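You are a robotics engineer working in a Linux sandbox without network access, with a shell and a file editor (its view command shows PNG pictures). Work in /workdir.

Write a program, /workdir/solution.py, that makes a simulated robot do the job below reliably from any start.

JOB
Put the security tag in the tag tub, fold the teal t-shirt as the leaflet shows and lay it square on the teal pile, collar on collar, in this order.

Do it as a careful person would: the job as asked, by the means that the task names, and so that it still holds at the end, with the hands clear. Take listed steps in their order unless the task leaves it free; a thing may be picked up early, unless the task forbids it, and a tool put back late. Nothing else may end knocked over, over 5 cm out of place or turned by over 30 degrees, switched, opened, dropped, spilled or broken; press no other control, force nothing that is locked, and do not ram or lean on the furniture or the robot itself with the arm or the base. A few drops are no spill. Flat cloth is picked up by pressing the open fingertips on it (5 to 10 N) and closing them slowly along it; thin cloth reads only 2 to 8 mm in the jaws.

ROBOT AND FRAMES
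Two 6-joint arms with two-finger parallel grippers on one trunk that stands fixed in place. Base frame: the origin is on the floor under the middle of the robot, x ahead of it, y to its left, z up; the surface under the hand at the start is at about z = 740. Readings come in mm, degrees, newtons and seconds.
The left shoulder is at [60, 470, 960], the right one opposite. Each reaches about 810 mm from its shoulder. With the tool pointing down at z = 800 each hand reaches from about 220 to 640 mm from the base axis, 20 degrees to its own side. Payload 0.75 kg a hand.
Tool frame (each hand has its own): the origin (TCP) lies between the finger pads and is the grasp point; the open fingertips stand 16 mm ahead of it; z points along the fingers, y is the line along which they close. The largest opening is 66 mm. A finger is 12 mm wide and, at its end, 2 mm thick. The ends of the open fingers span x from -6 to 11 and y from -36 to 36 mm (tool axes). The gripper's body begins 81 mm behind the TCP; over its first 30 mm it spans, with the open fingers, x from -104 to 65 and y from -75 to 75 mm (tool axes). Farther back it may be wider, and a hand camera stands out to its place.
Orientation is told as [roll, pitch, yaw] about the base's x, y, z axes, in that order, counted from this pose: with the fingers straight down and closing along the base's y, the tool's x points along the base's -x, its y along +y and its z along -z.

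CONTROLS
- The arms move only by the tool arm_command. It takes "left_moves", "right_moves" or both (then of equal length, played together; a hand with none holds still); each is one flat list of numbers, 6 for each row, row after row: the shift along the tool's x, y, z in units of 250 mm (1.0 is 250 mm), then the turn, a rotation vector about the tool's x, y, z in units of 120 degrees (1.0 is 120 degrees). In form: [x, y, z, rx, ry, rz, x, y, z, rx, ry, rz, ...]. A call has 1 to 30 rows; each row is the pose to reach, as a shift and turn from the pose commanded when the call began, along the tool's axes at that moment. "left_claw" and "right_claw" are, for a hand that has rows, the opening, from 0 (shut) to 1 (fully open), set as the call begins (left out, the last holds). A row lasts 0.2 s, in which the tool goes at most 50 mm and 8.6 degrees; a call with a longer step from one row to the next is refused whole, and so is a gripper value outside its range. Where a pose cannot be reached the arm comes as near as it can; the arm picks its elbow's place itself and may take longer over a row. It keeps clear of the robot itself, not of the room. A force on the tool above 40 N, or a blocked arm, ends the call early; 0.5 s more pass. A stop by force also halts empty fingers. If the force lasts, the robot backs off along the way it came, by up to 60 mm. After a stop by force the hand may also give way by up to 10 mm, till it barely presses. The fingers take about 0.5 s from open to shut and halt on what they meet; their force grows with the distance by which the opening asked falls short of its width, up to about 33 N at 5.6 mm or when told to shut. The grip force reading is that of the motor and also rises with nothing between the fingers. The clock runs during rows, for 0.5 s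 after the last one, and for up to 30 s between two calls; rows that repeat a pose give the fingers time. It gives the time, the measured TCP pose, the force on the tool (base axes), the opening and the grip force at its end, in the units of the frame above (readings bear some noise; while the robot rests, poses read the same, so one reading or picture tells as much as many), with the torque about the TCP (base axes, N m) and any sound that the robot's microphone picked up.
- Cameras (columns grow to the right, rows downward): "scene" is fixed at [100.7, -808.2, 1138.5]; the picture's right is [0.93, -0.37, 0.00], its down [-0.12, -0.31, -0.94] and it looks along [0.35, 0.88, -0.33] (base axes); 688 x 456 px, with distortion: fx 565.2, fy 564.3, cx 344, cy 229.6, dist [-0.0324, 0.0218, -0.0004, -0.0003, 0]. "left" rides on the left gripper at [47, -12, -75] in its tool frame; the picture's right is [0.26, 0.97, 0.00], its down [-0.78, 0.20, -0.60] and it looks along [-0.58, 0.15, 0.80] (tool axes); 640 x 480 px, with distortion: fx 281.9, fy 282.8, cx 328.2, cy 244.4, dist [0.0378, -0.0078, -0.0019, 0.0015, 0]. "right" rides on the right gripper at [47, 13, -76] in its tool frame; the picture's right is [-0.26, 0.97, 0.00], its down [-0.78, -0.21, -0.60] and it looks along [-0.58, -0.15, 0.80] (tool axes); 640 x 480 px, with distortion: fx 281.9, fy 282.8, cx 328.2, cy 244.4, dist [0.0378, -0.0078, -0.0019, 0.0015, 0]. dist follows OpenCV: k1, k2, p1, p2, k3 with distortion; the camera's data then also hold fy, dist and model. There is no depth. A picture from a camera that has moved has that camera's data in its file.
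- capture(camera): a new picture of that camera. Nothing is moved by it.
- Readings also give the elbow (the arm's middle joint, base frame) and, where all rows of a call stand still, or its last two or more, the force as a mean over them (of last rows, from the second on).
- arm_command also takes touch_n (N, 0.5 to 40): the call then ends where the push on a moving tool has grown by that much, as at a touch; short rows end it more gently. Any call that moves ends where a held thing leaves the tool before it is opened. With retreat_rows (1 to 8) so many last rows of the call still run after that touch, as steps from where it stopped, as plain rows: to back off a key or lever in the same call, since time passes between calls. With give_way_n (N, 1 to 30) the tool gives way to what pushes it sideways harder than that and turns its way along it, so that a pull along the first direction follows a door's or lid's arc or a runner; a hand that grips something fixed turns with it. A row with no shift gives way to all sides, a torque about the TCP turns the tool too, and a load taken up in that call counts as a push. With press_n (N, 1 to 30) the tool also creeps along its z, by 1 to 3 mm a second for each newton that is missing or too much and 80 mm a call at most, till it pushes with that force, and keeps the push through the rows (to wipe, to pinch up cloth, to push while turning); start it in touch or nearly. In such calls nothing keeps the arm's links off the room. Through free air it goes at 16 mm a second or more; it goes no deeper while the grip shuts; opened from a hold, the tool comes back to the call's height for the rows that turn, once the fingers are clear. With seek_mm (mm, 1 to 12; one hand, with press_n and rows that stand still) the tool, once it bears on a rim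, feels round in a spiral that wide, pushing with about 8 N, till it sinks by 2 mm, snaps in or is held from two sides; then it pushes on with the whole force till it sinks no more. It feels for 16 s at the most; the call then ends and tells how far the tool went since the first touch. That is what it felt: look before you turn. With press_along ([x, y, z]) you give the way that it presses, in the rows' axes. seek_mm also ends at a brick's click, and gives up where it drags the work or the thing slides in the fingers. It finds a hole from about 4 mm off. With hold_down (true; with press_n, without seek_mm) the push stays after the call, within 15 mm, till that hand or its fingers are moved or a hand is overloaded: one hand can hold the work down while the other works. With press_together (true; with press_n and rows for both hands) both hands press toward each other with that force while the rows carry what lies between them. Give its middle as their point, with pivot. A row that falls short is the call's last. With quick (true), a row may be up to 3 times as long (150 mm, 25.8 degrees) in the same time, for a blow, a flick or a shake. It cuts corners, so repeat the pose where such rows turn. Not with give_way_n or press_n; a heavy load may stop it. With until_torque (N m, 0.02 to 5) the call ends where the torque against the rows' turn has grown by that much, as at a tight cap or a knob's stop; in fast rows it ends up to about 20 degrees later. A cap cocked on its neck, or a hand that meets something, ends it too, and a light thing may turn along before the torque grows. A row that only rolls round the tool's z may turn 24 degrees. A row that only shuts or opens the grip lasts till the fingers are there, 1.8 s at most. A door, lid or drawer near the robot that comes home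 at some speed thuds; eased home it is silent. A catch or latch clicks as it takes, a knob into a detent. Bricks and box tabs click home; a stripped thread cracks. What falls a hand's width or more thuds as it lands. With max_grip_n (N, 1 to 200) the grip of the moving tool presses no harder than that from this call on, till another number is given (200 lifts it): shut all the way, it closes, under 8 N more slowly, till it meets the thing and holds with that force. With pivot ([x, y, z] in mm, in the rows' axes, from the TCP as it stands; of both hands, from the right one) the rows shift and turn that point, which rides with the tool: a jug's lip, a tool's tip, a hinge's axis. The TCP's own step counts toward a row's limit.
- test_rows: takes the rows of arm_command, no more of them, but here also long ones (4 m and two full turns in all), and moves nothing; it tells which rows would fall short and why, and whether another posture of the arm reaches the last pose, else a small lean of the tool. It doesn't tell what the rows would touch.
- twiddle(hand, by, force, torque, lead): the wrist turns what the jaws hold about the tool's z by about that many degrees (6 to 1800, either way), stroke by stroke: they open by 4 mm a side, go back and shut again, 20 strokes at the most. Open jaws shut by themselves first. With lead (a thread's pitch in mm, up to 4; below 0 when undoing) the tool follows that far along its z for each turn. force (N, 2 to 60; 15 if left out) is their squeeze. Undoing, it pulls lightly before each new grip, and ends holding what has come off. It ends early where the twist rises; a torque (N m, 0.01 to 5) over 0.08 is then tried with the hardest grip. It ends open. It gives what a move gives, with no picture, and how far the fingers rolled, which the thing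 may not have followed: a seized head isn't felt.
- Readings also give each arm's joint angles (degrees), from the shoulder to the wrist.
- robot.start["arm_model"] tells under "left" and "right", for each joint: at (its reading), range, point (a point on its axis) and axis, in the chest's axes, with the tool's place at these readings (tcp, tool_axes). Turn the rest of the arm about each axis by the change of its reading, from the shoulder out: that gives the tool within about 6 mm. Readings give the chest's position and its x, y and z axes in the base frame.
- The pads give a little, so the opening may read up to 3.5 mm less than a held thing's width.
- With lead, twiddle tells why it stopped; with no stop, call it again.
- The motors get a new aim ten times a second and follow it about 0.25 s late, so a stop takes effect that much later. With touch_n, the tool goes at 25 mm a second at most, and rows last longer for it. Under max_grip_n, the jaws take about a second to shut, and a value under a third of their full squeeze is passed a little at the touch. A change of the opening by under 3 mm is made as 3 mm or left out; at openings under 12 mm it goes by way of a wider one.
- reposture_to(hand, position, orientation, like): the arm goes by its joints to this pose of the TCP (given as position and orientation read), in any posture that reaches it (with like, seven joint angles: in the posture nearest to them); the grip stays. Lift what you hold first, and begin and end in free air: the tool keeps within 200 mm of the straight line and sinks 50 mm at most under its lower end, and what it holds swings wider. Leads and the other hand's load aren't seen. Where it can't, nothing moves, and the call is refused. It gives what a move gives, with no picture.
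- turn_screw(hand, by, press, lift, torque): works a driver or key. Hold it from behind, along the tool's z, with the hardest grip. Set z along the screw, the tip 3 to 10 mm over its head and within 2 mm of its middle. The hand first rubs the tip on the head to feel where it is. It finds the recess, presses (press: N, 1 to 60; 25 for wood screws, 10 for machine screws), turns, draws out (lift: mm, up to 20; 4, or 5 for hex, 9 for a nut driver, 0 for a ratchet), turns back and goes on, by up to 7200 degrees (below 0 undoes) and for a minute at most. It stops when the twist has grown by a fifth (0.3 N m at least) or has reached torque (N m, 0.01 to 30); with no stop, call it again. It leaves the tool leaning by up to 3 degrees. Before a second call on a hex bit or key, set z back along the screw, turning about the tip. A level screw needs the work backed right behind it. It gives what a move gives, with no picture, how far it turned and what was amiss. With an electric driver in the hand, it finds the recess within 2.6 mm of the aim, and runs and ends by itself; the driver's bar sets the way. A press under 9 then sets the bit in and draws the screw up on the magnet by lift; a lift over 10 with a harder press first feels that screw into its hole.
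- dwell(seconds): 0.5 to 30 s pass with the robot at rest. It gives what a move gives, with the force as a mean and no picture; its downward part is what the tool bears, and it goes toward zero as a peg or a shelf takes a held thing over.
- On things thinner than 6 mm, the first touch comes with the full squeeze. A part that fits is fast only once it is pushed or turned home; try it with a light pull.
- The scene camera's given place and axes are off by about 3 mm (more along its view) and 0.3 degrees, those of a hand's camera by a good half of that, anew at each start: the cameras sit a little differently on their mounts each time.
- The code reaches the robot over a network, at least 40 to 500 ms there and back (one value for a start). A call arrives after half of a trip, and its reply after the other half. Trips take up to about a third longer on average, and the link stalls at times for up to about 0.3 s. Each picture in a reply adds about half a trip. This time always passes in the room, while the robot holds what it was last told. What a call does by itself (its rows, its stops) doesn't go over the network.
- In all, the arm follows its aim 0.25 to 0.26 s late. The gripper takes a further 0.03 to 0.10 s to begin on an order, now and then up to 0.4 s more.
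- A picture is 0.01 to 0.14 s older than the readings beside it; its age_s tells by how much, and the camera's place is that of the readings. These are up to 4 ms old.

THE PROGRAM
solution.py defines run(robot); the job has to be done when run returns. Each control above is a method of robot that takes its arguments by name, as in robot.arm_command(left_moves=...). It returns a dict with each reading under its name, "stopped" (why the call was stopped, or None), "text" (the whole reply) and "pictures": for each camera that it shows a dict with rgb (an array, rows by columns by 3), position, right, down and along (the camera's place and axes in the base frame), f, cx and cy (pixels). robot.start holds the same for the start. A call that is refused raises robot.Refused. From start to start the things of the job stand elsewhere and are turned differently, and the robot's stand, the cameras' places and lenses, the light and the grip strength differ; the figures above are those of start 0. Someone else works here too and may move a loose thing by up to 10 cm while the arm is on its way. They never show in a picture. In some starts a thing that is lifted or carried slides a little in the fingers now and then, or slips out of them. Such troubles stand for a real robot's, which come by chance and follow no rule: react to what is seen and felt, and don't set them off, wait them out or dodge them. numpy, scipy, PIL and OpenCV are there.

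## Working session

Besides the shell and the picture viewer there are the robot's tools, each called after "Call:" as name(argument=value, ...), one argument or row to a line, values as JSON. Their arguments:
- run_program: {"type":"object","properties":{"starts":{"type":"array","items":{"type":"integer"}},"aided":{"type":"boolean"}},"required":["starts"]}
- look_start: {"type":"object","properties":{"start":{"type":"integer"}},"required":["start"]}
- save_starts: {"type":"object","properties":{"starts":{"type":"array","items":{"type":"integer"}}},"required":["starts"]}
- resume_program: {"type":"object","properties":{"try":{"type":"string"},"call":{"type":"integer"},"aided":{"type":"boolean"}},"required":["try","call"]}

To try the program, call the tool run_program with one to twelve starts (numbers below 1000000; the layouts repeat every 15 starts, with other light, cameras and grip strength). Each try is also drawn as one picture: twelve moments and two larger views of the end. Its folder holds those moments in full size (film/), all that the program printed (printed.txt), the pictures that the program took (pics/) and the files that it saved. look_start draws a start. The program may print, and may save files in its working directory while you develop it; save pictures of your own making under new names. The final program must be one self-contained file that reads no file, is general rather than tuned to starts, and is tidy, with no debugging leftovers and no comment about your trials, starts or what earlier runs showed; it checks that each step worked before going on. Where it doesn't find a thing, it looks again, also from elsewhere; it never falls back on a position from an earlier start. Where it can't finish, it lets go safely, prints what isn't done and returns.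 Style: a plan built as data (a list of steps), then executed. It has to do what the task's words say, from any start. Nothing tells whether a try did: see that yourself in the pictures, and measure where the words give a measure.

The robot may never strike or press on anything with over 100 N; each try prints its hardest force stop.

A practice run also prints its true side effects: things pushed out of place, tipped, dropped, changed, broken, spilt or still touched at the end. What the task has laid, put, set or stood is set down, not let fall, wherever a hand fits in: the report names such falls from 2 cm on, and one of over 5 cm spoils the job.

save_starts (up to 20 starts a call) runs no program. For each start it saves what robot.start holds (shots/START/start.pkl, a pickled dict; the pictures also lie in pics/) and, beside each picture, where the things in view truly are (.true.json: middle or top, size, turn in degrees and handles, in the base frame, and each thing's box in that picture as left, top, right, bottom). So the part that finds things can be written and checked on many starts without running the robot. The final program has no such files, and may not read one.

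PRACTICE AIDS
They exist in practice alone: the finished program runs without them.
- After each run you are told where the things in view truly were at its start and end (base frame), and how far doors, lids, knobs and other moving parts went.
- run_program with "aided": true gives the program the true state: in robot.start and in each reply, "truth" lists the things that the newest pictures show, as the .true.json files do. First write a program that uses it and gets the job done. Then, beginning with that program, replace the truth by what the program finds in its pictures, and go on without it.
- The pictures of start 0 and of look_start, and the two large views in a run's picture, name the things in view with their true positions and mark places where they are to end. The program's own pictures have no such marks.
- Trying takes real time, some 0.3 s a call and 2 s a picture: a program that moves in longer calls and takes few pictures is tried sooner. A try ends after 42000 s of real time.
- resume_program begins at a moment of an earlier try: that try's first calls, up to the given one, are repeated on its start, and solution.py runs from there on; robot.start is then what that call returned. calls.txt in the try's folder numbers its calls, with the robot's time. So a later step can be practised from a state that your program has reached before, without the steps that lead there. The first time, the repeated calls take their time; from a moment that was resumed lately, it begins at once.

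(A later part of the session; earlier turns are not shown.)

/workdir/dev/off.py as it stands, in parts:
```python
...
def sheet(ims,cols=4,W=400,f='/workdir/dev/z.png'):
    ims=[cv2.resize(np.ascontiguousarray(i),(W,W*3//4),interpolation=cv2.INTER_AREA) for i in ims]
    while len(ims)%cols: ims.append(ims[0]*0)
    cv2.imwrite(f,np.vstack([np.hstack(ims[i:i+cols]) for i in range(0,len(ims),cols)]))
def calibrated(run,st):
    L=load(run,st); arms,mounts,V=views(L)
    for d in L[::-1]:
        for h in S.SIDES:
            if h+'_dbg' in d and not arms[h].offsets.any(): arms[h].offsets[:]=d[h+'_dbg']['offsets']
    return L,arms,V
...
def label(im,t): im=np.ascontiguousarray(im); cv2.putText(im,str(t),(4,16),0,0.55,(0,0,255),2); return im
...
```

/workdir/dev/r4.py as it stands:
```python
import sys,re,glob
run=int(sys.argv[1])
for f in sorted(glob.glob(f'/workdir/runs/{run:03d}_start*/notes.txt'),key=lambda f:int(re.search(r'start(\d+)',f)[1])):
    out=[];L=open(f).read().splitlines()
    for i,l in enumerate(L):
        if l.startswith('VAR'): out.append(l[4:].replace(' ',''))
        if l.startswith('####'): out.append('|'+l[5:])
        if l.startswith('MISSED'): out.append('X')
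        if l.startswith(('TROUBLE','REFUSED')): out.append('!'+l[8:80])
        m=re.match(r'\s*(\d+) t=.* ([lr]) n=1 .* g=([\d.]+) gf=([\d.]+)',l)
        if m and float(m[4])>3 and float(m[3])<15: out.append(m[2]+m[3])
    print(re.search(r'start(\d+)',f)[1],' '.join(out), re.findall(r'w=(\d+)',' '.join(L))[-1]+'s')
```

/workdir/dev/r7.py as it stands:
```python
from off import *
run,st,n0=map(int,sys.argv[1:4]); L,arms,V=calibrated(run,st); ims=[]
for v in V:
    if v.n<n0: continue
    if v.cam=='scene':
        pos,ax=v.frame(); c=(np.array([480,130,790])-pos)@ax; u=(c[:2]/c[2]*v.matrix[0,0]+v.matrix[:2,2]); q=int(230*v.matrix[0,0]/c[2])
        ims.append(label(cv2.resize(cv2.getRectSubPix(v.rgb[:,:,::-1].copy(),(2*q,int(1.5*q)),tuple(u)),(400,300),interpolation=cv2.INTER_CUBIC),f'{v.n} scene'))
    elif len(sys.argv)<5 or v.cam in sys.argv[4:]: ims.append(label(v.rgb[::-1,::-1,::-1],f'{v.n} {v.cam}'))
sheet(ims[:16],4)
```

Call:
run_program(
  starts=[0,1,2,3,4,5,6,7,8,9,12,13],
  aided=true,
)

```text
start 0: the program ran to its end; ended at 51 s after 26 calls; force stops 0; side effects: wj tee is still touched; picture: runs/009_start0/film.png
truly, at the start (base frame, mm): security tag middle [411.0, 321.0, 751.0], turned -129.0 degrees; tag tub top [371.0, -288.0, 744.0], turned -61.0 degrees; teal t-shirt middle [501.0, 142.0, 744.0], its own corners (two of the hem, then the upper outer ends) [[294.0, 305.0, 745.0], [593.0, 162.0, 747.0], [618.0, -115.0, 743.0], [543.0, 382.0, 741.0]], the middle of its top edge [666.0, 147.0, 742.0], 75% lying open; tag tub middle [371.0, -288.0, 760.0], turned -61.0 degrees; folded teal t-shirt middle [610.0, -310.0, 792.0], turned -62.0 degrees; folded teal t-shirt middle [612.0, -307.0, 771.0], turned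 -61.0 degrees; folded teal t-shirt middle [611.0, -316.0, 750.0], turned -64.0 degrees
truly, at the end (base frame, mm): teal t-shirt middle [326.0, 81.0, 765.0], its own corners (two of the hem, then the upper outer ends) [[244.0, 301.0, 734.0], [322.0, 103.0, 852.0], [340.0, -129.0, 758.0], [419.0, 221.0, 750.0]], the middle of its top edge [373.0, 56.0, 767.0], 43% lying open; tag tub middle [371.0, -288.0, 760.0], turned -61.0 degrees; folded teal t-shirt middle [612.0, -307.0, 771.0], turned -61.0 degrees; folded teal t-shirt middle [611.0, -316.0, 750.0], turned -64.0 degrees; folded teal t-shirt middle [610.0, -310.0, 792.0], turned -62.0 degrees; folding leaflet middle [851.0, 96.0, 873.0], turned -87.0 degrees

start 1: the program ran to its end; ended at 54 s after 26 calls; force stops 0; side effects: wj tee is still touched; picture: runs/009_start1/film.png
truly, at the start (base frame, mm): security tag middle [270.0, 297.0, 751.0], turned 86.0 degrees; tag tub top [343.0, -331.0, 744.0], turned -99.0 degrees; teal t-shirt middle [430.0, 76.0, 744.0], its own corners (two of the hem, then the upper outer ends) [[225.0, 241.0, 746.0], [522.0, 95.0, 747.0], [544.0, -182.0, 743.0], [474.0, 316.0, 741.0]], the middle of its top edge [596.0, 79.0, 742.0], 75% lying open; tag tub middle [343.0, -331.0, 760.0], turned -99.0 degrees; folded teal t-shirt middle [566.0, -370.0, 792.0], turned -75.0 degrees; folded teal t-shirt middle [571.0, -362.0, 771.0], turned -74.0 degrees; folded teal t-shirt middle [568.0, -368.0, 750.0], turned -76.0 degrees; folding leaflet middle [762.0, -4.0, 873.0], turned -89.0 degrees
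truly, at the end (base frame, mm): security tag middle [272.0, 298.0, 751.0], turned 89.0 degrees; teal t-shirt middle [318.0, 76.0, 767.0], its own corners (two of the hem, then the upper outer ends) [[239.0, 294.0, 743.0], [309.0, 99.0, 848.0], [314.0, -141.0, 752.0], [414.0, 211.0, 750.0]], the middle of its top edge [380.0, 34.0, 756.0], 45% lying open; folding leaflet middle [762.0, -4.0, 873.0], turned -89.0 degrees; tag tub middle [343.0, -331.0, 760.0], turned -99.0 degrees; folded teal t-shirt middle [571.0, -362.0, 771.0], turned -74.0 degrees; folded teal t-shirt middle [566.0, -370.0, 792.0], turned -75.0 degrees; folded teal t-shirt middle [568.0, -368.0, 750.0], turned -76.0 degrees

start 2: the program ran to its end; ended at 45 s after 26 calls; force stops 0; side effects: wj tee is still touched; picture: runs/009_start2/film.png
truly, at the start (base frame, mm): security tag middle [474.0, 412.0, 751.0], turned 11.0 degrees; tag tub top [327.0, -330.0, 744.0], turned -95.0 degrees; teal t-shirt middle [499.0, 60.0, 744.0], its own corners (two of the hem, then the upper outer ends) [[304.0, 239.0, 746.0], [592.0, 73.0, 747.0], [595.0, -205.0, 742.0], [559.0, 297.0, 741.0]], the middle of its top edge [664.0, 52.0, 742.0], 75% lying open; tag tub middle [327.0, -330.0, 760.0], turned -95.0 degrees
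truly, at the end (base frame, mm): security tag middle [474.0, 412.0, 751.0], turned 11.0 degrees; teal t-shirt middle [328.0, 79.0, 766.0], its own corners (two of the hem, then the upper outer ends) [[248.0, 301.0, 741.0], [325.0, 105.0, 853.0], [340.0, -121.0, 757.0], [429.0, 210.0, 751.0]], the middle of its top edge [371.0, 56.0, 762.0], 43% lying open; tag tub middle [327.0, -330.0, 760.0], turned -95.0 degrees; folded teal t-shirt middle [522.0, -413.0, 771.0], turned -87.0 degrees; folding leaflet middle [811.0, -94.0, 873.0], turned -88.0 degrees; folded teal t-shirt middle [517.0, -422.0, 750.0], turned -89.0 degrees; folded teal t-shirt middle [515.0, -421.0, 792.0], turned -88.0 degrees

start 3: the program ran to its end; ended at 44 s after 27 calls; force stops 0; side effects: wj tee is still touched; picture: runs/009_start3/film.png
truly, at the start (base frame, mm): security tag middle [327.0, 425.0, 751.0], turned 36.0 degrees; tag tub top [269.0, -329.0, 744.0], turned -92.0 degrees; teal t-shirt middle [442.0, 114.0, 744.0], its own corners (two of the hem, then the upper outer ends) [[229.0, 269.0, 746.0], [533.0, 138.0, 747.0], [569.0, -137.0, 743.0], [474.0, 356.0, 741.0]], the middle of its top edge [607.0, 126.0, 742.0], 75% lying open; tag tub middle [269.0, -329.0, 760.0], turned -92.0 degrees; folded teal t-shirt middle [500.0, -337.0, 792.0], turned -68.0 degrees
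truly, at the end (base frame, mm): security tag middle [327.0, 425.0, 751.0], turned 36.0 degrees; tag tub top [269.0, -329.0, 744.0], turned -92.0 degrees; teal t-shirt middle [329.0, 84.0, 768.0], its own corners (two of the hem, then the upper outer ends) [[254.0, 305.0, 743.0], [324.0, 107.0, 852.0], [337.0, -128.0, 758.0], [423.0, 220.0, 752.0]], the middle of its top edge [389.0, 45.0, 750.0], 44% lying open; folded teal t-shirt middle [503.0, -334.0, 771.0], turned -67.0 degrees; folded teal t-shirt middle [500.0, -337.0, 792.0], turned -68.0 degrees; folded teal t-shirt middle [501.0, -340.0, 750.0], turned -69.0 degrees; tag tub middle [269.0, -329.0, 760.0], turned -92.0 degrees; folding leaflet middle [815.0, -40.0, 873.0], turned -87.0 degrees

start 4: the program ran to its end; ended at 46 s after 27 calls; force stops 0; side effects: wj tee is still touched; picture: runs/009_start4/film.png
truly, at the start (base frame, mm): security tag middle [333.0, 396.0, 751.0], turned -28.0 degrees; tag tub top [350.0, -366.0, 744.0], turned -90.0 degrees; teal t-shirt middle [464.0, 99.0, 744.0], its own corners (two of the hem, then the upper outer ends) [[240.0, 238.0, 746.0], [554.0, 129.0, 747.0], [609.0, -143.0, 743.0], [479.0, 343.0, 741.0]], the middle of its top edge [628.0, 122.0, 742.0], 75% lying open; tag tub middle [350.0, -366.0, 760.0], turned -90.0 degrees; folded teal t-shirt middle [555.0, -357.0, 792.0], turned -73.0 degrees; folded teal t-shirt middle [560.0, -351.0, 771.0], turned -72.0 degrees; folded teal t-shirt middle [557.0, -356.0, 750.0], turned -74.0 degrees
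truly, at the end (base frame, mm): security tag middle [333.0, 396.0, 751.0], turned -28.0 degrees; teal t-shirt middle [326.0, 79.0, 765.0], its own corners (two of the hem, then the upper outer ends) [[257.0, 303.0, 744.0], [319.0, 103.0, 849.0], [318.0, -139.0, 752.0], [424.0, 206.0, 748.0]], the middle of its top edge [391.0, 45.0, 746.0], 44% lying open; folded teal t-shirt middle [560.0, -351.0, 771.0], turned -72.0 degrees; folded teal t-shirt middle [555.0, -357.0, 792.0], turned -73.0 degrees; folded teal t-shirt middle [557.0, -356.0, 750.0], turned -74.0 degrees; tag tub middle [350.0, -366.0, 760.0], turned -90.0 degrees; folding leaflet middle [762.0, 54.0, 873.0], turned -88.0 degrees

start 5: the program ran to its end; ended at 55 s after 28 calls; force stops 0; side effects: wj tee is still touched; picture: runs/009_start5/film.png
truly, at the start (base frame, mm): security tag middle [388.0, 349.0, 751.0], turned -172.0 degrees; tag tub top [242.0, -412.0, 744.0], turned -84.0 degrees; teal t-shirt middle [414.0, 80.0, 744.0], its own corners (two of the hem, then the upper outer ends) [[212.0, 250.0, 746.0], [506.0, 97.0, 747.0], [522.0, -181.0, 743.0], [463.0, 318.0, 741.0]], the middle of its top edge [579.0, 79.0, 742.0], 75% lying open; folded teal t-shirt middle [447.0, -402.0, 792.0], turned -76.0 degrees; folded teal t-shirt middle [452.0, -393.0, 771.0], turned -75.0 degrees; folded teal t-shirt middle [449.0, -399.0, 750.0], turned -77.0 degrees; tag tub middle [242.0, -412.0, 760.0], turned -84.0 degrees; folding leaflet middle [738.0, -92.0, 873.0], turned -89.0 degrees
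truly, at the end (base frame, mm): tag tub top [242.0, -412.0, 744.0], turned -84.0 degrees; teal t-shirt middle [332.0, 79.0, 768.0], its own corners (two of the hem, then the upper outer ends) [[272.0, 301.0, 745.0], [324.0, 104.0, 848.0], [351.0, -137.0, 757.0], [432.0, 216.0, 755.0]], the middle of its top edge [406.0, 53.0, 779.0], 44% lying open; folding leaflet middle [738.0, -92.0, 873.0], turned -89.0 degrees; folded teal t-shirt middle [452.0, -393.0, 771.0], turned -75.0 degrees; folded teal t-shirt middle [447.0, -402.0, 792.0], turned -76.0 degrees; folded teal t-shirt middle [449.0, -399.0, 750.0], turned -77.0 degrees; tag tub middle [242.0, -412.0, 760.0], turned -84.0 degrees

start 6: the program ran to its end; ended at 42 s after 26 calls; force stops 0; side effects: wj tee is still touched; picture: runs/009_start6/film.png
truly, at the start (base frame, mm): security tag middle [329.0, 346.0, 751.0], turned -101.0 degrees; tag tub top [282.0, -323.0, 744.0], turned -103.0 degrees; teal t-shirt middle [478.0, 105.0, 744.0], its own corners (two of the hem, then the upper outer ends) [[244.0, 227.0, 746.0], [564.0, 141.0, 747.0], [640.0, -126.0, 743.0], [474.0, 349.0, 741.0]], the middle of its top edge [639.0, 140.0, 742.0], 75% lying open; tag tub middle [282.0, -323.0, 760.0], turned -103.0 degrees; folded teal t-shirt middle [491.0, -322.0, 792.0], turned -93.0 degrees; folded teal t-shirt middle [497.0, -319.0, 771.0], turned -92.0 degrees; folded teal t-shirt middle [491.0, -327.0, 750.0], turned -94.0 degrees
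truly, at the end (base frame, mm): security tag middle [329.0, 346.0, 751.0], turned -101.0 degrees; tag tub top [282.0, -323.0, 744.0], turned -103.0 degrees; teal t-shirt middle [335.0, 81.0, 767.0], its own corners (two of the hem, then the upper outer ends) [[242.0, 298.0, 743.0], [326.0, 104.0, 848.0], [350.0, -134.0, 751.0], [427.0, 227.0, 754.0]], the middle of its top edge [380.0, 57.0, 768.0], 44% lying open; folded teal t-shirt middle [497.0, -319.0, 771.0], turned -92.0 degrees; folded teal t-shirt middle [491.0, -322.0, 792.0], turned -93.0 degrees; folded teal t-shirt middle [491.0, -327.0, 750.0], turned -94.0 degrees; folding leaflet middle [791.0, -53.0, 873.0], turned -96.0 degrees; tag tub middle [282.0, -323.0, 760.0], turned -103.0 degrees

start 7: the program ran to its end; ended at 49 s after 28 calls; force stops 0; side effects: wj tee is still touched; picture: runs/009_start7/film.png
truly, at the start (base frame, mm): security tag middle [335.0, 352.0, 751.0], turned 105.0 degrees; tag tub top [326.0, -330.0, 744.0], turned -89.0 degrees; teal t-shirt middle [489.0, 132.0, 744.0], its own corners (two of the hem, then the upper outer ends) [[277.0, 289.0, 746.0], [581.0, 155.0, 747.0], [613.0, -121.0, 742.0], [524.0, 374.0, 741.0]], the middle of its top edge [654.0, 142.0, 742.0], 75% lying open; tag tub middle [326.0, -330.0, 760.0], turned -89.0 degrees; folded teal t-shirt middle [558.0, -319.0, 792.0], turned -107.0 degrees; folded teal t-shirt middle [563.0, -319.0, 771.0], turned -106.0 degrees; folded teal t-shirt middle [556.0, -321.0, 750.0], turned -109.0 degrees
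truly, at the end (base frame, mm): security tag middle [335.0, 352.0, 751.0], turned 105.0 degrees; tag tub top [326.0, -330.0, 744.0], turned -89.0 degrees; teal t-shirt middle [326.0, 74.0, 768.0], its own corners (two of the hem, then the upper outer ends) [[250.0, 298.0, 742.0], [323.0, 95.0, 854.0], [341.0, -136.0, 762.0], [423.0, 204.0, 750.0]], the middle of its top edge [372.0, 29.0, 767.0], 44% lying open; folded teal t-shirt middle [563.0, -319.0, 771.0], turned -106.0 degrees; folded teal t-shirt middle [556.0, -321.0, 750.0], turned -109.0 degrees; folded teal t-shirt middle [558.0, -319.0, 792.0], turned -107.0 degrees; tag tub middle [326.0, -330.0, 760.0], turned -89.0 degrees; folding leaflet middle [842.0, -14.0, 873.0], turned -87.0 degrees

start 8: the program ran to its end; ended at 46 s after 28 calls; force stops 0; side effects: wj tee is still touched; picture: runs/009_start8/film.png
truly, at the start (base frame, mm): security tag middle [323.0, 376.0, 751.0], turned -35.0 degrees; tag tub top [300.0, -336.0, 744.0], turned -99.0 degrees; teal t-shirt middle [462.0, 107.0, 744.0], its own corners (two of the hem, then the upper outer ends) [[244.0, 255.0, 745.0], [553.0, 133.0, 747.0], [597.0, -142.0, 743.0], [487.0, 349.0, 741.0]], the middle of its top edge [627.0, 123.0, 742.0], 75% lying open; tag tub middle [300.0, -336.0, 760.0], turned -99.0 degrees; folded teal t-shirt middle [545.0, -309.0, 792.0], turned -88.0 degrees
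truly, at the end (base frame, mm): tag tub top [300.0, -336.0, 744.0], turned -99.0 degrees; teal t-shirt middle [324.0, 80.0, 768.0], its own corners (two of the hem, then the upper outer ends) [[251.0, 302.0, 742.0], [316.0, 103.0, 852.0], [336.0, -129.0, 758.0], [419.0, 209.0, 749.0]], the middle of its top edge [371.0, 49.0, 753.0], 44% lying open; folded teal t-shirt middle [552.0, -302.0, 771.0], turned -87.0 degrees; folded teal t-shirt middle [546.0, -310.0, 750.0], turned -90.0 degrees; folded teal t-shirt middle [545.0, -309.0, 792.0], turned -88.0 degrees; tag tub middle [300.0, -336.0, 760.0], turned -99.0 degrees; folding leaflet middle [826.0, -16.0, 873.0], turned -88.0 degrees

start 9: the program ran to its end; ended at 51 s after 26 calls; force stops 0; side effects: wj tee is still touched; picture: runs/009_start9/film.png
truly, at the start (base frame, mm): security tag middle [346.0, 301.0, 751.0], turned -79.0 degrees; tag tub top [260.0, -351.0, 744.0], turned -85.0 degrees; teal t-shirt middle [431.0, 35.0, 744.0], its own corners (two of the hem, then the upper outer ends) [[229.0, 204.0, 746.0], [524.0, 52.0, 747.0], [540.0, -226.0, 743.0], [481.0, 274.0, 741.0]], the middle of its top edge [597.0, 34.0, 742.0], 75% lying open; tag tub middle [260.0, -351.0, 760.0], turned -85.0 degrees; folded teal t-shirt middle [468.0, -371.0, 792.0], turned -71.0 degrees; folded teal t-shirt middle [472.0, -365.0, 771.0], turned -70.0 degrees
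truly, at the end (base frame, mm): security tag middle [346.0, 301.0, 751.0], turned -79.0 degrees; teal t-shirt middle [323.0, 77.0, 766.0], its own corners (two of the hem, then the upper outer ends) [[247.0, 297.0, 742.0], [314.0, 102.0, 848.0], [332.0, -130.0, 748.0], [429.0, 206.0, 754.0]], the middle of its top edge [366.0, 55.0, 764.0], 44% lying open; folding leaflet middle [708.0, 44.0, 873.0], turned -89.0 degrees; folded teal t-shirt middle [472.0, -365.0, 771.0], turned -70.0 degrees; folded teal t-shirt middle [468.0, -371.0, 792.0], turned -71.0 degrees; folded teal t-shirt middle [469.0, -371.0, 750.0], turned -73.0 degrees; tag tub middle [260.0, -351.0, 760.0], turned -85.0 degrees

start 12: the program ran to its end; ended at 47 s after 26 calls; force stops 0; side effects: wj tee is still touched; picture: runs/009_start12/film.png
truly, at the start (base frame, mm): security tag middle [410.0, 323.0, 751.0], turned 26.0 degrees; tag tub top [264.0, -344.0, 744.0], turned -95.0 degrees; teal t-shirt middle [431.0, 1.0, 744.0], its own corners (two of the hem, then the upper outer ends) [[221.0, 162.0, 745.0], [522.0, 23.0, 747.0], [551.0, -254.0, 743.0], [469.0, 242.0, 741.0]], the middle of its top edge [596.0, 8.0, 742.0], 75% lying open; tag tub middle [264.0, -344.0, 760.0], turned -95.0 degrees; folded teal t-shirt middle [482.0, -482.0, 792.0], turned -73.0 degrees; folded teal t-shirt middle [486.0, -475.0, 771.0], turned -72.0 degrees
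truly, at the end (base frame, mm): security tag middle [410.0, 323.0, 751.0], turned 26.0 degrees; teal t-shirt middle [324.0, 73.0, 767.0], its own corners (two of the hem, then the upper outer ends) [[240.0, 292.0, 744.0], [319.0, 94.0, 851.0], [327.0, -143.0, 754.0], [412.0, 216.0, 750.0]], the middle of its top edge [380.0, 37.0, 748.0], 45% lying open; tag tub middle [264.0, -344.0, 760.0], turned -95.0 degrees; folding leaflet middle [805.0, -153.0, 873.0], turned -90.0 degrees; folded teal t-shirt middle [486.0, -475.0, 771.0], turned -72.0 degrees; folded teal t-shirt middle [482.0, -482.0, 792.0], turned -73.0 degrees

start 13: the program ran to its end; ended at 53 s after 28 calls; force stops 0; side effects: wj tee is still touched; picture: runs/009_start13/film.png
truly, at the start (base frame, mm): security tag middle [369.0, 287.0, 751.0], turned -70.0 degrees; teal t-shirt middle [419.0, 25.0, 744.0], its own corners (two of the hem, then the upper outer ends) [[209.0, 185.0, 746.0], [510.0, 47.0, 747.0], [539.0, -230.0, 743.0], [457.0, 266.0, 741.0]], the middle of its top edge [584.0, 33.0, 742.0], 76% lying open; folded teal t-shirt middle [460.0, -386.0, 792.0], turned -95.0 degrees; folded teal t-shirt middle [465.0, -384.0, 771.0], turned -94.0 degrees; folded teal t-shirt middle [459.0, -392.0, 750.0], turned -97.0 degrees; tag tub middle [227.0, -449.0, 760.0], turned -94.0 degrees; folding leaflet middle [766.0, 49.0, 873.0], turned -94.0 degrees
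truly, at the end (base frame, mm): teal t-shirt middle [324.0, 70.0, 767.0], its own corners (two of the hem, then the upper outer ends) [[244.0, 289.0, 744.0], [317.0, 94.0, 848.0], [324.0, -148.0, 752.0], [425.0, 206.0, 753.0]], the middle of its top edge [376.0, 40.0, 753.0], 45% lying open; folded teal t-shirt middle [465.0, -384.0, 771.0], turned -94.0 degrees; folding leaflet middle [766.0, 49.0, 873.0], turned -94.0 degrees; folded teal t-shirt middle [460.0, -386.0, 792.0], turned -95.0 degrees; folded teal t-shirt middle [459.0, -392.0, 750.0], turned -97.0 degrees; tag tub middle [227.0, -449.0, 760.0], turned -94.0 degrees
```

```bash
cd /workdir && cat runs/009_start0/notes.txt | cut -c1-220; cd dev; python3 r4.py 9; python3 r7.py 9 0 8
```

```text
VAR 0 (8, (12, 44), 45, 160, (40, 0), (66, 0))
  1 t=1.9 w=1 l n=6 at=[ 259.7  199.7 1114.2   -0.     0.     0.2] miss=[0.3 0.4 0.8] F=[-4.2  7.1 -6.4] g=66.0 gf=0.0 
  1 t=1.9 w=1 r n=6 at=[ 258.9 -261.1 1114.     0.2   -0.     0.1] miss=[1.1 1.1 1. ] F=[4.6 6.5 5.8] g=66.0 gf=0.0 
  2 capture {'camera': 'left'}
  3 capture {'camera': 'right'}
  4 t=5.8 w=8 l n=11 at=[ 399.8  329.3 1099.7  -80.1   -0.1   -0. ] miss=[0.2 0.7 0.3] F=[-9.   2.5 -6.9] g=66.0 gf=0.2 
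  4 t=5.8 w=8 r n=11 at=[ 399.6 -331.1 1098.9   79.9   -0.5    0.8] miss=[0.3 1.3 1.1] F=[-9.  -3.  -7.3] g=66.0 gf=0.1 
  5 capture {'camera': 'left'}
  6 capture {'camera': 'right'}
   pile [ 607.4 -311.1   28.2]
  7 t=11.0 w=18 l n=13 at=[491.6 251.7 765.  -81.4  -0.2   0.2] miss=[ 0.3 -1.3 -0. ] F=[ 1.3 -0.3  4. ] g=66.0 gf=0.1 
  7 t=11.0 w=18 r n=13 at=[501.4 -12.2 761.7  98.2  -5.6  30. ] miss=[4.1 1.5 6.3] F=[-14.2 -11.8   4.1] g=66.0 gf=0.1 
  8 t=12.4 w=34 l n=3 at=[494.2 248.3 745.  -81.5   0.4  -0.3] miss=[-2.2  1.9 -7.3] F=[-5.   3.8 13.8] g=66.0 gf=0.1 
  8 t=12.4 w=34 r n=3 at=[509.7  -4.9 746.2  99.   -3.8  31.8] miss=[-3.7 -5.3 -9.6] F=[-13.8 -11.3   7. ] g=66.0 gf=0.0 
   short {'right': np.float64(1.931720051787579), 'left': np.float64(0.0017889457676574239)}
  9 t=16.6 w=136 l n=17 at=[ 388.2  176.9  744.8 -104.7    1.1   -0.4] miss=[-7.3 -0.8 -5.7] F=[ 8.  -5.   3.4] g=65.8 gf=0.1 
  9 t=16.6 w=136 r n=17 at=[294.3 -67.4 742.3  75.    1.2   0.1] miss=[-4.7 -1.1 -3.9] F=[ 6.8  9.5 -4.5] g=66.0 gf=0.1 
 10 t=18.2 w=169 l n=4 at=[ 381.4  176.5  811.6 -105.4   -0.1    0.4] miss=[-0.8 -0.3  3.4] F=[ 0.5  0.9 -5.1] g=66.0 gf=0.1 
 10 t=18.2 w=169 r n=4 at=[294.  -67.4 818.   74.6   1.1   0.2] miss=[-4.5 -1.1 -3. ] F=[-0.1  0.8 -5.8] g=66.0 gf=0.0 
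 11 t=22.1 w=181 l n=15 at=[ 330.1  249.5 1049.6   -0.4    0.5   -0. ] miss=[0.  0.5 0.4] F=[ 0.1 -0.6 -5. ] g=66.0 gf=0.1 
 11 t=22.1 w=181 r n=15 at=[ 334.4 -118.2 1055.8    0.1    1.2    0.6] miss=[-4.1 -1.7 -5.7] F=[-2.4 -3.  -5.6] g=66.0 gf=0.2 
 12 capture {'camera': 'left'}
 13 capture {'camera': 'right'}
#### ov drag
   shirt [414.7  37.1 -14.3] 200 [446.3  55.9] [446.0, 59.0, 750.0]
 14 t=27.7 w=191 l n=20 at=[ 414.8   63.   762.8 -138.4    0.1    0.6] miss=[ 0.6 -2.4  3.1] F=[-3.9  3.6  3.4] g=34.0 gf=0.1 
 15 t=29.1 w=207 l n=3 at=[ 417.9   58.3  746.3 -138.5    0.3   -0.1] miss=[-2.5  2.2 -9.2] F=[-9.1  9.7 13.2] g=34.1 gf=0.7 
   short {'left': np.float64(-0.30322172316834894)}
 16 capture {'camera': 'left'}
#### before
 17 t=35.3 w=364 l n=1 at=[ 419.3   55.8  746.5 -138.7    0.7   -0.8] miss=[-3.8  4.6 -9.3] F=[-6.5  8.  11.2] g=6.0 gf=6.2 
 18 t=36.7 w=397 l n=3 at=[ 414.9   60.3  761.9 -138.7   -0.4    0.5] miss=[0.3 0.3 6.1] F=[ 0.9 -1.7 -4.1] g=5.8 gf=4.5 
 19 t=38.7 w=434 l n=6 at=[ 301.8   90.9  857.7 -113.5    0.3    0.1] miss=[-2.   1.4  2.3] F=[ 7.9 -9.1 -3.5] g=5.6 gf=4.2 
 20 t=43.9 w=537 r n=22 at=[540.  -86.9 888.6 164.6   7.8   6.4] miss=[-2.5 -2.  -8.5] F=[-8.4 -5.5  2. ] g=66.0 gf=0.1 
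 21 capture {'camera': 'right'}
   shoulder [407.9  47.2 -18.3] 3
 22 t=45.9 w=577 r n=4 at=[456.6 -64.8 768.4 161.8   0.9   0.8] miss=[-2.1 -2.2 -6.4] F=[1.  1.1 2.2] g=44.0 gf=0.0 
 23 t=47.5 w=606 r n=4 at=[452.5 -68.6 740.3 161.4  -0.3  -0.5] miss=[ 1.7  1.3 -7.8] F=[-16.8 -18.   18.3] g=42.2 gf=0.1 
   short {'right': np.float64(1.749524772408563)}
 24 capture {'camera': 'right'}
#### before
 25 t=49.6 w=649 r n=1 at=[453.6 -66.9 740.2 161.5   0.   -0.2] miss=[ 0.6 -0.4 -7.7] F=[-11.8 -13.5  14.2] g=0.0 gf=23.5 
 26 t=51.0 w=674 r n=3 at=[452.  -68.5 755.7 161.4  -0.6  -0.7] miss=[2.1 1.1 8.3] F=[ 0.8 -0.1 -4.8] g=0.0 gf=23.3 
TROUBLE shoulder
0 0(8,(12,44),45,160,(40,0),(66,0)) |ov drag |before l6.0 |before r0.0 !shoulder 674s
1 1(0,(12,44),45,160,(56,0),(50,15)) |ov drag |before l6.1 |before r0.0 !shoulder 815s
2 2(16,(12,44),45,175,(40,0),(50,0)) |ov drag |before l6.1 |before r0.0 !shoulder 620s
3 3(8,(18,36),45,160,(48,12),(66,15)) |ov drag |before l4.1 |before r0.0 !shoulder 604s
4 4(8,(12,56),20,175,(56,0),(66,0)) |ov drag |before l8.4 |before r0.0 !shoulder 613s
5 5(8,(18,48),70,160,(40,0),(50,0)) |ov drag |before l6.3 |before r0.0 !shoulder 670s
6 6(16,(18,44),20,160,(56,0),(66,15)) |ov drag |before l4.3 |before r0.0 !shoulder 591s
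7 7(0,(18,44),70,185,(48,0),(50,15)) |ov drag |before l4.4 |before r0.0 !shoulder 607s
8 8(8,(12,44),70,160,(48,12),(66,0)) |ov drag |before l6.2 |before r0.0 !shoulder 551s
9 9(16,(12,36),70,150,(48,0),(50,0)) |ov drag |before l5.9 |before r0.0 !shoulder 615s
12 12(8,(12,44),45,150,(40,0),(66,15)) |ov drag |before l6.8 |before r0.0 !shoulder 680s
13 13(24,(14,44),45,175,(48,12),(50,15)) |ov drag |before l4.3 |before r0.0 !shoulder 722s
```

View /workdir/runs/009_start0/film.png

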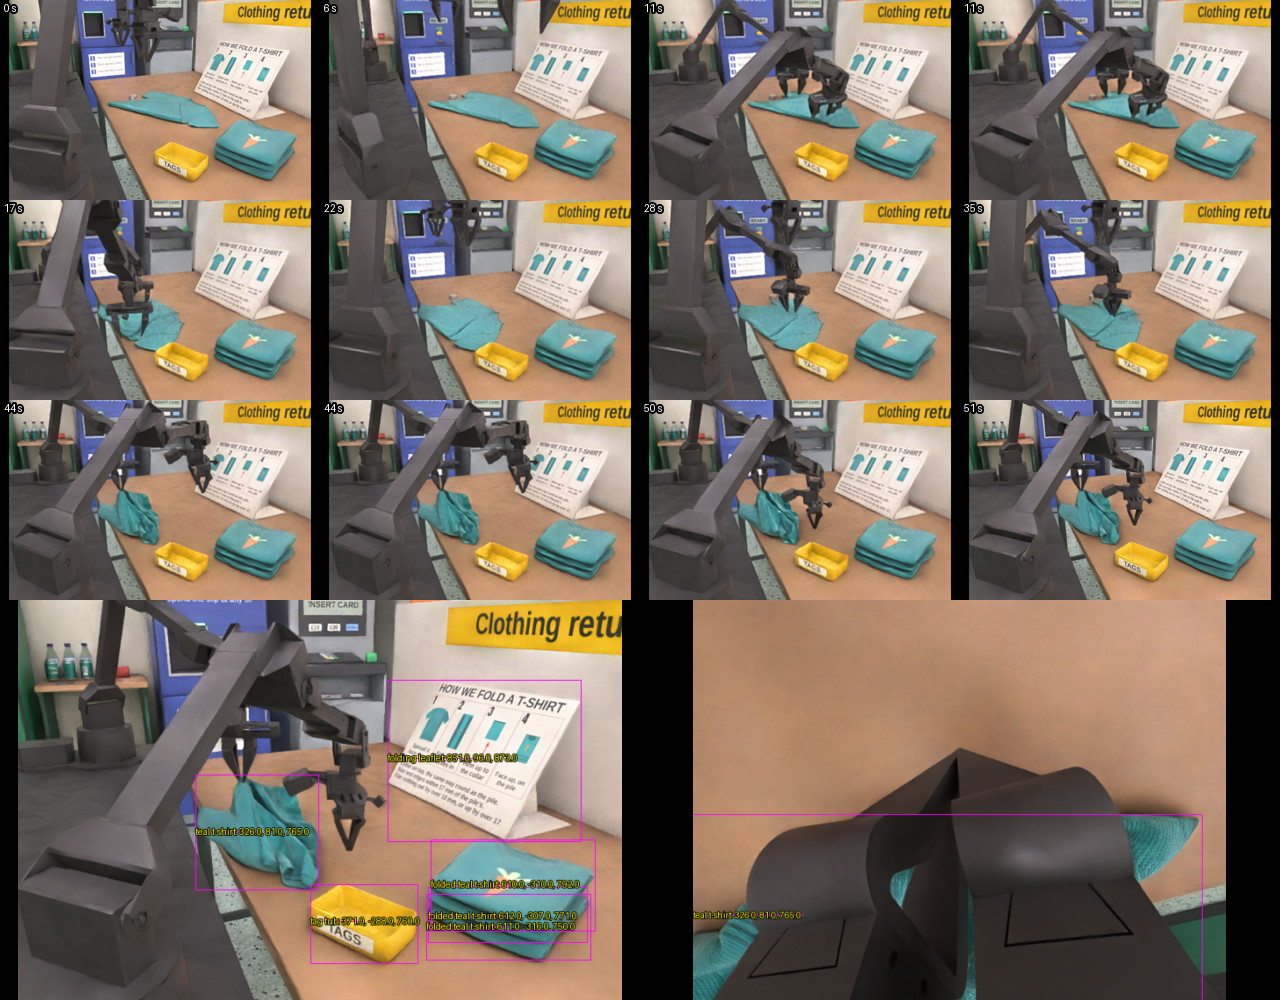

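```bash
cd /workdir && cat dev/e5.py | head -70; sed -n 1,110p dev/e6.py; cd dev; python3 r4.py 6; python3 r4.py 7
```

```text
VARS = {0:('press',28),1:('press',22),2:('press',36),3:('slow',28),5:('slow',22),6:('plain',28),7:('plain',22),8:('plain',36),10:('press',28),12:('steps',28),13:('steps',22),14:('slow',36)}
def layout(robot):
    t=[t for t in robot.start['truth'] if t['name']=='teal t-shirt'][0]['centre']
    C={0:(501,142),1:(430,76),2:(499,60),3:(442,114),5:(414,80),6:(478,105),7:(489,132),8:(462,107),10:(434,-29),12:(431,1),13:(419,25),14:(443,178)}
    return min(C,key=lambda k:np.hypot(C[k][0]-t[0],C[k][1]-t[1]))
def corner_grip(cell, side, corner, inward, opening, z, near_yaw):
    xy = corner[:2] + heading(inward) * (8 + opening / 2)
    yaw = wrap(inward + 90, near_yaw, 180)
    p = way(xy, z - 6, yaw)
    return raised(cell.arms[side].within_reach(p, yaw), 6)
def run(robot):
    robot = Spy(robot); cell = Cell(robot); H = robot.hands = cell.hands
    try:
        k = layout(robot); method, op = VARS[k]; note('VAR', k, method, op)
        survey(cell)
        if k == 0:
            a = cell.arms['left']
            for yaw in (0, -40, 40, -90, -135):
                for ln in (0, 15):
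                    out = []
                    for x in (270, 255, 240, 225, 210, 195):
                        p0, R0 = a.command; fl = []
                        for w in (way((330, 250), 900, yaw, (-ln, 0)), way((330, 250), 742, yaw, (-ln, 0)), way((x, 250), 742, yaw, (-ln, 0))):
                            p, R = a.pose(a.angles_at(w)); fl += [float(v) for v in np.r_[R0.T @ (p - p0) / 250, rotation_vector(R0.T @ R) / 120]]
                        out.append(robot.r.test_rows(left_moves=fl)['text'][:45].replace('\n', ' '))
                    note('TEST', yaw, ln, out)
        try: move_tag(cell)
        except Trouble as e:
            note('TROUBLE', e); H.go({h: raised(H.aim(h), 100) for h in SIDES}, opening=66)
        P = cell.shirt.pose
        g = {'right': corner_grip(cell, 'right', placed((1, -262), P), 102 + P[2], op, 744, 10),
             'left': corner_grip(cell, 'left', placed(THROWN_CORNER, P), 191 + P[2], op, 748, -70)}
        H.follow({h: [raised(g[h], 100), raised(g[h], 18)] for h in SIDES}, opening=op)
        H.settle(SIDES); cell.look('left', 'right')
        if method in ('press', 'slow'):
            H.go({h: raised(g[h], 0) for h in SIDES}, step=12)
            H.stay(SIDES, 3, press_n=6)
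            H.stay(SIDES, 2, press_n=6, opening=0, **({'max_grip_n': 30} if method == 'slow' else {}))
        else:
            H.go({h: raised(g[h], -8) for h in SIDES}, step=12)
            for o in ([0] if method == 'plain' else [op - 6, 12.5, 0]): H.stay(SIDES, 1, opening=o)
        H.go({h: raised(H.aim(h), 50) for h in SIDES}, step=25)
        cell.look('left', 'right')
        if min(H.width(h) for h in SIDES) < 1.5: note('MISSED'); return
        ys = -85; hold = 8 + op; vs = 262 - hold * .98; vh = 168 - hold * .707; dy = 335 - hold * .5 - 10
        def both(x, z, yr=-90, yl=-90): return {'right': way((x, ys), z, yr), 'left': way((x, ys + dy), z - (vs - vh), yl)}
        def route(*pts): return {h: [p[h] for p in pts] for h in SIDES}
        top = 740 + 262 + vs + 25
        H.follow(route(both(420, 1050, -40, -85), both(230, top)))
        H.settle(SIDES); cell.look('scene')
        H.follow(route(both(230, top - 25), both(430, 1050), both(605, 740 + vs - 92 + 15)), step=30)
        cell.look('scene', 'left')
        xf = 595; rs, rh = vs - 92 - 8, vh - 92 - 8
        pts = []
        for a, f in ((60, .33), (30, .67), (0, 1)):
            c, s = heading(a)
            pts.append({'right': way((xf - rs * c, ys), 756 + (rs - 16) * s, -90 + 12 * f), 'left': way((xf - rh * c, ys + dy), 756 + (rh - 10) * s, -90 - 45 * f)})
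        H.follow(route(*pts), step=25)
        H.stay(SIDES, 1, opening=30)
        H.follow({h: [H.aim(h) + [-15, 0, 15, 0, 0, 0], H.aim(h) + [-25, 0, 100, 0, 0, 0]] for h in SIDES})
        cell.look_from({'left': way((430, 330), 1060, -90), 'right': way((330, -130), 1060, 0)}); cell.look('scene')
    except Trouble as e: note('TROUBLE', e)
    finally: robot.save()

CENTRES={0:(501,142),1:(430,76),2:(499,60),3:(442,114),4:(464,99),5:(414,80),6:(478,105),7:(489,132),8:(462,107),9:(431,35),10:(434,-29),11:(433,118),12:(431,1),13:(419,25),14:(443,178)}
def layout(robot):
    t=[t for t in robot.start['truth'] if t['name']=='teal t-shirt'][0]['centre']
    return min(CENTRES,key=lambda k:np.hypot(CENTRES[k][0]-t[0],CENTRES[k][1]-t[1]))
# sleeve (s,d,a), side (s,d), slack, release height, hem opening, route
VARS={0:((18,9,22),(24,7),25,10,66,'II'),
      1:((20,6,0),(24,5),25,22,40,'II'),
      2:((45,6,0),(24,7),25,10,66,'I'),
      3:((18,9,22),(40,7),45,22,66,'III'),
      5:((20,6,0),(24,9),45,10,50,'III'),
      6:((18,9,22),(24,7),10,22,40,'I'),
      8:((45,6,0),(40,7),45,22,50,'II'),
      9:((20,3,0),(24,3),25,10,66,'III'),
      10:((45,4,0),(60,7),25,35,66,'II'),
      12:((20,6,0),(24,7),25,35,50,'I'),
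      13:((70,6,0),(24,7),25,22,66,'III'),
      11:((20,6,0),(40,5),45,10,66,'II')}
WIDTH=32

def level_grip(arm, xy, z, axis, near_yaw):
    """Fingers closing along a bearing, leaning about that line only."""
    yaw = wrap(axis - 90, near_yaw, 180)
    point = arm.within_reach(way(xy, z - 14, yaw), wrap(yaw, bearing(np.array(xy[:2]) - arm.shoulder[:2]), 180))
    return raised(point, 14 + 6 * np.sin(np.radians(np.linalg.norm(point[4:]))))

def seam_grip(arm, corner, toward, centre, s, d, a, z, near_yaw):
    along = bearing(toward - corner)
    turn = np.sign(wrap(bearing(centre[:2] - corner[:2]) - along))
    for extra in (0, 8, 16, 24, 32, 40):
        xy = corner[:2] + s * heading(along) + (d + extra / 6) * heading(along + 90 * turn)
        try: g = level_grip(arm, xy, z, along + turn * (a + extra), near_yaw)
        except Trouble: continue
        if np.linalg.norm(g[4:]) < 34: break
    return g

def trace(cell, points, pose, views, rough=(40, 30, 20, 12), spread=5):
    rigid = Shape("teal", points, pose, False)
    fit([rigid], views, limits=rough)
    shape = Shape("teal", points, rigid.pose, False, supple(points, spread))
    fit([shape], views, limits=(25, 15, 10, 6))
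    note('   trace', shape.pose, shape.support)
    return shape

def overview(cell):
    return cell.look_from({'left': way((430, 360), 1070, -90), 'right': way((400, -200), 1070, 85)}) + cell.look('scene')

def pinch(cell, choose, views, opening, press=12, lift=25):
    H = cell.hands
    for attempt in range(3):
        grips = choose()
        seen = cell.look_from({s: raised(g, 90) for s, g in grips.items()})
        fit([cell.shirt], views[:2] * (attempt == 0) + seen, limits=(15, 10, 6, 4))
        grips = choose()
        if attempt == 0: todo = list(grips)
        note('   grips', grips)
        H.go({s: raised(g, 18) for s, g in grips.items()}, opening=min(66, opening + 4 * attempt)); H.settle(grips)
        H.go({s: raised(g, -press - 3 * attempt) for s, g in grips.items()}, step=14)
        H.stay(grips, opening=0)
        H.go({s: raised(g, lift) for s, g in grips.items()}, step=25)
        cell.look(*grips)
        if min(H.width(s) for s in grips) > 0.6: return grips
        note('MISSED')
        H.go({s: raised(g, 2) for s, g in grips.items()}, step=25); H.stay(grips, opening=min(66, opening + 6))
    raise Trouble('no pinch')

def let_go(cell, sides, opening, away=(0, 0)):
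    H = cell.hands
    H.stay(sides, opening=opening)
    H.follow({s: [H.aim(s) + [*away, 15, 0, 0, 0], H.aim(s) + [*away, 80, 0, 0, 0]] for s in sides})

def arc(start, end, height, shares):
    return [np.r_[start[:2] + (end[:2] - start[:2]) * (1 - np.cos(np.pi * t)) / 2, max(746 + height * np.sin(np.pi * t), end[2] * (t > .5)),
                  start[3:] + t * (end[3:] - start[3:])] for t in shares] + [end]

def scoop(cell, side, edge, direction, z, tilt, near_yaw, opening=46, depth=14):
    H = cell.hands; d = heading(direction); c, s = heading(tilt); half = opening / 2 + 1
    g = way(edge[:2] + (depth + half * c) * d, z + half * s - 3, wrap(direction + 90, near_yaw, 180), tilt * d)
    before = g - np.r_[(depth + 18) * d, 0, 0, 0, 0]
    H.follow({side: [raised(before, 90), raised(before, 14)]}, opening=opening); H.settle([side])
    H.follow({side: [before, g]}, step=12); cell.look(side)
    H.stay([side], opening=0)
    return g

def lay_packet(cell, side, fold, direction, z, yaw, tilt, inset=25):
    H = cell.hands; d = heading(direction); L = 229 - inset
    def at(out, up, lean): return cell.arms[side].leaning(way(fold + (inset + out) * d, z + up, yaw), direction, lean)
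    H.follow({side: [at(L + 40, L + 35, 15)]}, step=35); H.settle([side]); cell.look('scene')
    H.follow({side: [at(L + 35, L + 5, 15), at(L - 15, L - 22, 20), at(L / 2 - 25, L / 2, 35), at(22, 45, tilt), at(0, 17, tilt)]}, step=20)
    cell.look('scene')
    H.stay([side], opening=34)
    H.follow({side: [at(-20, 22, tilt), at(-55, 22, tilt), at(-55, 100, tilt - 15)]}, step=20)

def lift_packet(cell, side, g, direction):
    d = heading(direction)
    cell.hands.follow({side: [way(g[:2] + 15 * d, g[2] + 50, g[3], g[4:] * .7), way(g[:2] + 150 * d, 740 + 200, g[3], g[4:] * .2), way(g[:2] + 160 * d, 740 + 260, g[3])]}, step=25)
    cell.look('scene')
    if cell.hands.width(side) < .6: raise Trouble('no packet')

def slide(cell, starts, ends, press=16):
    H = cell.hands
    H.follow({s: [raised(p, 70), raised(p, 22)] for s, p in starts.items()}, opening=66); H.settle(starts)
    H.go({s: raised(p, -press) for s, p in starts.items()}, step=20)
    H.go({s: raised(p, -press) for s, p in ends.items()}, step=15)
    H.go({s: raised(p, 60) for s, p in ends.items()}, step=25)

def run(robot):
    robot = Spy(robot); cell = Cell(robot); H = robot.hands = cell.hands; L, R = cell.arms['left'], cell.arms['right']
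    try:
        k = layout(robot); sleeve, side, slack, high, hem_opening, route = VARS[k]; note('VAR', k, VARS[k])
0 0press28 !a move ended early: stopped in row 4 (left hand): the held thing left th 435s
1 1press22 !a move ended early: stopped in row 3 (left hand): the held thing left th 324s
2 2press36 449s
3 3slow28 519s
5 5slow22 X 313s
6 6plain28 l2.2 r3.5 421s
7 7plain22 l0.0 r3.6 X 262s
8 8plain36 l6.4 r3.2 514s
10 10press28 469s
12 12steps28 l4.8 536s
13 13steps22 l3.4 r1.9 536s
14 14slow36 !a move ended early: a pose is out of reach 367s
0 0((18,9,22),(24,7),25,10,66,'II') |hang l4.6 X l5.8 r2.8 |far fold |near fold !a move ended early: stopped in row 3 (left hand): the force on the tool  813s
1 1((20,6,0),(24,5),25,22,40,'II') !a move ended early: stopped in row 6 (left hand): the held thing left th |hang l3.2 r2.5 |far fold |near fold l3.2 r0.0 X l3.2 r0.0 l3.2 r3.2 |hem l4.3 |packet l0.0 !no packet 1012s
2 2((45,6,0),(24,7),25,10,66,'I') |hang l4.3 r3.0 |far fold |near fold l4.0 r0.0 X l3.5 r0.0 l3.8 r0.0 X l3.2 r0.0 !a move ended early: stopped in row 3 (left hand): the force on the tool  779s
3 3((18,9,22),(40,7),45,22,66,'III') |hang l3.7 r1.4 !a move ended early: stopped in row 3 (right hand): the held thing left t 287s
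5 5((20,6,0),(24,9),45,10,50,'III') |hang l2.5 r1.0 |far fold |near fold l5.7 r0.0 X l4.6 r0.0 l3.6 r0.0 X l3.4 r0.0 l4.9 r0.0 X l3.5 r0.0 !no pinch 823s
6 6((18,9,22),(24,7),10,22,40,'I') |hang l4.3 X l2.2 r3.2 |far fold |near fold l3.6 r0.0 X l3.5 r0.0 l3.6 r0.0 X l3.5 r0.0 l3.6 r0.0 X l3.4 r0.0 !no pinch 840s
8 8((45,6,0),(40,7),45,22,50,'II') |hang l4.6 X l6.2 r4.8 !a move ended early: stopped in row 10 (right hand): the held thing left  716s
9 9((20,3,0),(24,3),25,10,66,'III') |hang l4.5 r2.1 !a move ended early: stopped in row 3 (right hand): the held thing left t 300s
10 10((45,4,0),(60,7),25,35,66,'II') |hang l3.8 r3.8 !a move ended early: stopped in row 12 (right hand): the held thing left  371s
11 11((20,6,0),(40,5),45,10,66,'II') !a move ended early: a pose is out of reach |hang l4.0 r2.0 !a move ended early: stopped in row 5 (right hand): the held thing left t 407s
12 12((20,6,0),(24,7),25,35,50,'I') |hang l4.4 r3.1 |far fold |near fold l3.4 r0.0 X l3.4 r0.0 l3.4 r0.0 X l3.1 r0.0 l6.8 r0.0 X l3.7 r0.0 !no pinch 839s
13 13((70,6,0),(24,7),25,22,66,'III') |hang l3.0 r2.2 !a move ended early: stopped in row 3 (right hand): the held thing left t 293s
```

```bash
cd /workdir/dev && cat > s1.py <<'E'
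from off import *
ims=[]
for st in (2,3,6,8,10,12,13):
    L,arms,V=calibrated(6,st)
    sc=[v for v in V if v.cam=='scene']; lf=[v for v in V if v.cam=='left']
    n=sc[1].n
    l=[v for v in lf if v.n<n][-1]
    ims.append(label(l.rgb[::-1,::-1,::-1],f'{st} {l.n}')); ims.append(label(sc[1].rgb[:,:,::-1],f'{st}'))
L,arms,V=calibrated(9,0)
ims+= [label(v.rgb[::-1,::-1,::-1],f'9/0 {v.n}') for v in V if v.n in (16,21)]
sheet(ims,4)
E
python3 s1.py; grep -h " l n=" ../runs/006_start{6,8,12,13}/notes.txt | grep -B2 -A1 -E "n=1 .* g=[0-9]\.[0-9] " | cut -c1-170
```

```text
 30 t=38.7 w=63 l n=10 at=[543.3 124.5 766.7 -59.6  -0.3  -1.4] miss=[ 2.9  3.5 -0.6] F=[ 1.9 -0.1  3.3] g=27.9 gf=0.1 
 33 t=40.2 w=78 l n=3 at=[545.5 124.9 744.8 -59.7   0.8  -1.5] miss=[ 1.   3.1 -4.7] F=[ 2.3 -1.4  6.7] g=27.9 gf=0.1 
 34 t=45.8 w=222 l n=1 at=[546.9 124.6 744.8 -59.8   1.2  -1.6] miss=[-0.3  3.4 -4.7] F=[-12.8   8.3   8.9] g=2.2 gf=13.5 
 35 t=47.2 w=251 l n=4 at=[543.6 127.6 780.7 -59.9  -0.   -0.6] miss=[2.7 0.7 9.3] F=[ 1.8 -2.1 -5.7] g=2.2 gf=13.2 
--
 30 t=39.1 w=63 l n=9 at=[527.9 120.7 766.  -66.3  -0.5  -0.5] miss=[0.9 0.2 0.1] F=[ 2.6 -1.5  3.5] g=36.0 gf=0.1 
 33 t=40.6 w=78 l n=3 at=[530.3 121.  744.7 -66.5   0.4  -0.2] miss=[-1.3  0.1 -4.8] F=[ 3.4 -1.6  5.6] g=36.0 gf=0.0 
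 34 t=46.2 w=235 l n=1 at=[528.7 117.7 744.4 -66.6   0.3  -0.2] miss=[ 0.3  3.4 -4.4] F=[ 5.2 -4.5  6.6] g=6.4 gf=7.9 
 35 t=47.4 w=260 l n=3 at=[525.2 118.8 784.  -66.8  -0.5   0.4] miss=[3.5 2.5 6. ] F=[ 0.2 -1.  -6. ] g=6.3 gf=7.6 
--
 34 t=51.7 w=240 l n=1 at=[509.1  11.  747.9 -69.9   5.6 -13.9] miss=[-4.3  3.7 -7.8] F=[0.5 0.4 9.4] g=22.4 gf=0.4 
 35 t=52.9 w=267 l n=1 at=[507.7   9.7 747.7 -70.1   5.5 -14. ] miss=[-2.9  5.  -7.6] F=[-9.3  8.6  9.4] g=12.2 gf=0.1 
 36 t=58.6 w=375 l n=1 at=[506.9   9.1 747.7 -70.2   5.4 -13.9] miss=[-2.2  5.6 -7.6] F=[-12.4  11.5   9.8] g=4.8 gf=4.8 
 37 t=59.9 w=391 l n=3 at=[503.   13.1 780.5 -69.7   4.4 -12.8] miss=[1.5 1.9 9.5] F=[ 0.7 -1.2 -5. ] g=4.1 gf=3.5 
--
 34 t=55.9 w=139 l n=1 at=[490.5  38.2 742.4 -69.7   1.9  -4.5] miss=[-1.4  2.4 -2.5] F=[ 6.8 -7.5  2.8] g=16.2 gf=0.1 
 35 t=57.8 w=195 l n=1 at=[490.2  37.2 742.6 -69.7   2.1  -4.6] miss=[-1.1  3.3 -2.7] F=[ 14.6 -15.1   2.2] g=10.6 gf=1.0 
 36 t=63.7 w=337 l n=1 at=[490.3  37.1 742.7 -69.7   2.4  -4.9] miss=[-1.1  3.3 -2.8] F=[ 15.3 -14.3   0.4] g=3.4 gf=5.2 
 37 t=65.5 w=362 l n=3 at=[488.4  39.5 787.7 -69.9   1.6  -4.2] miss=[0.7 1.  2.3] F=[-0.8  0.8 -4.5] g=2.9 gf=4.1 
```

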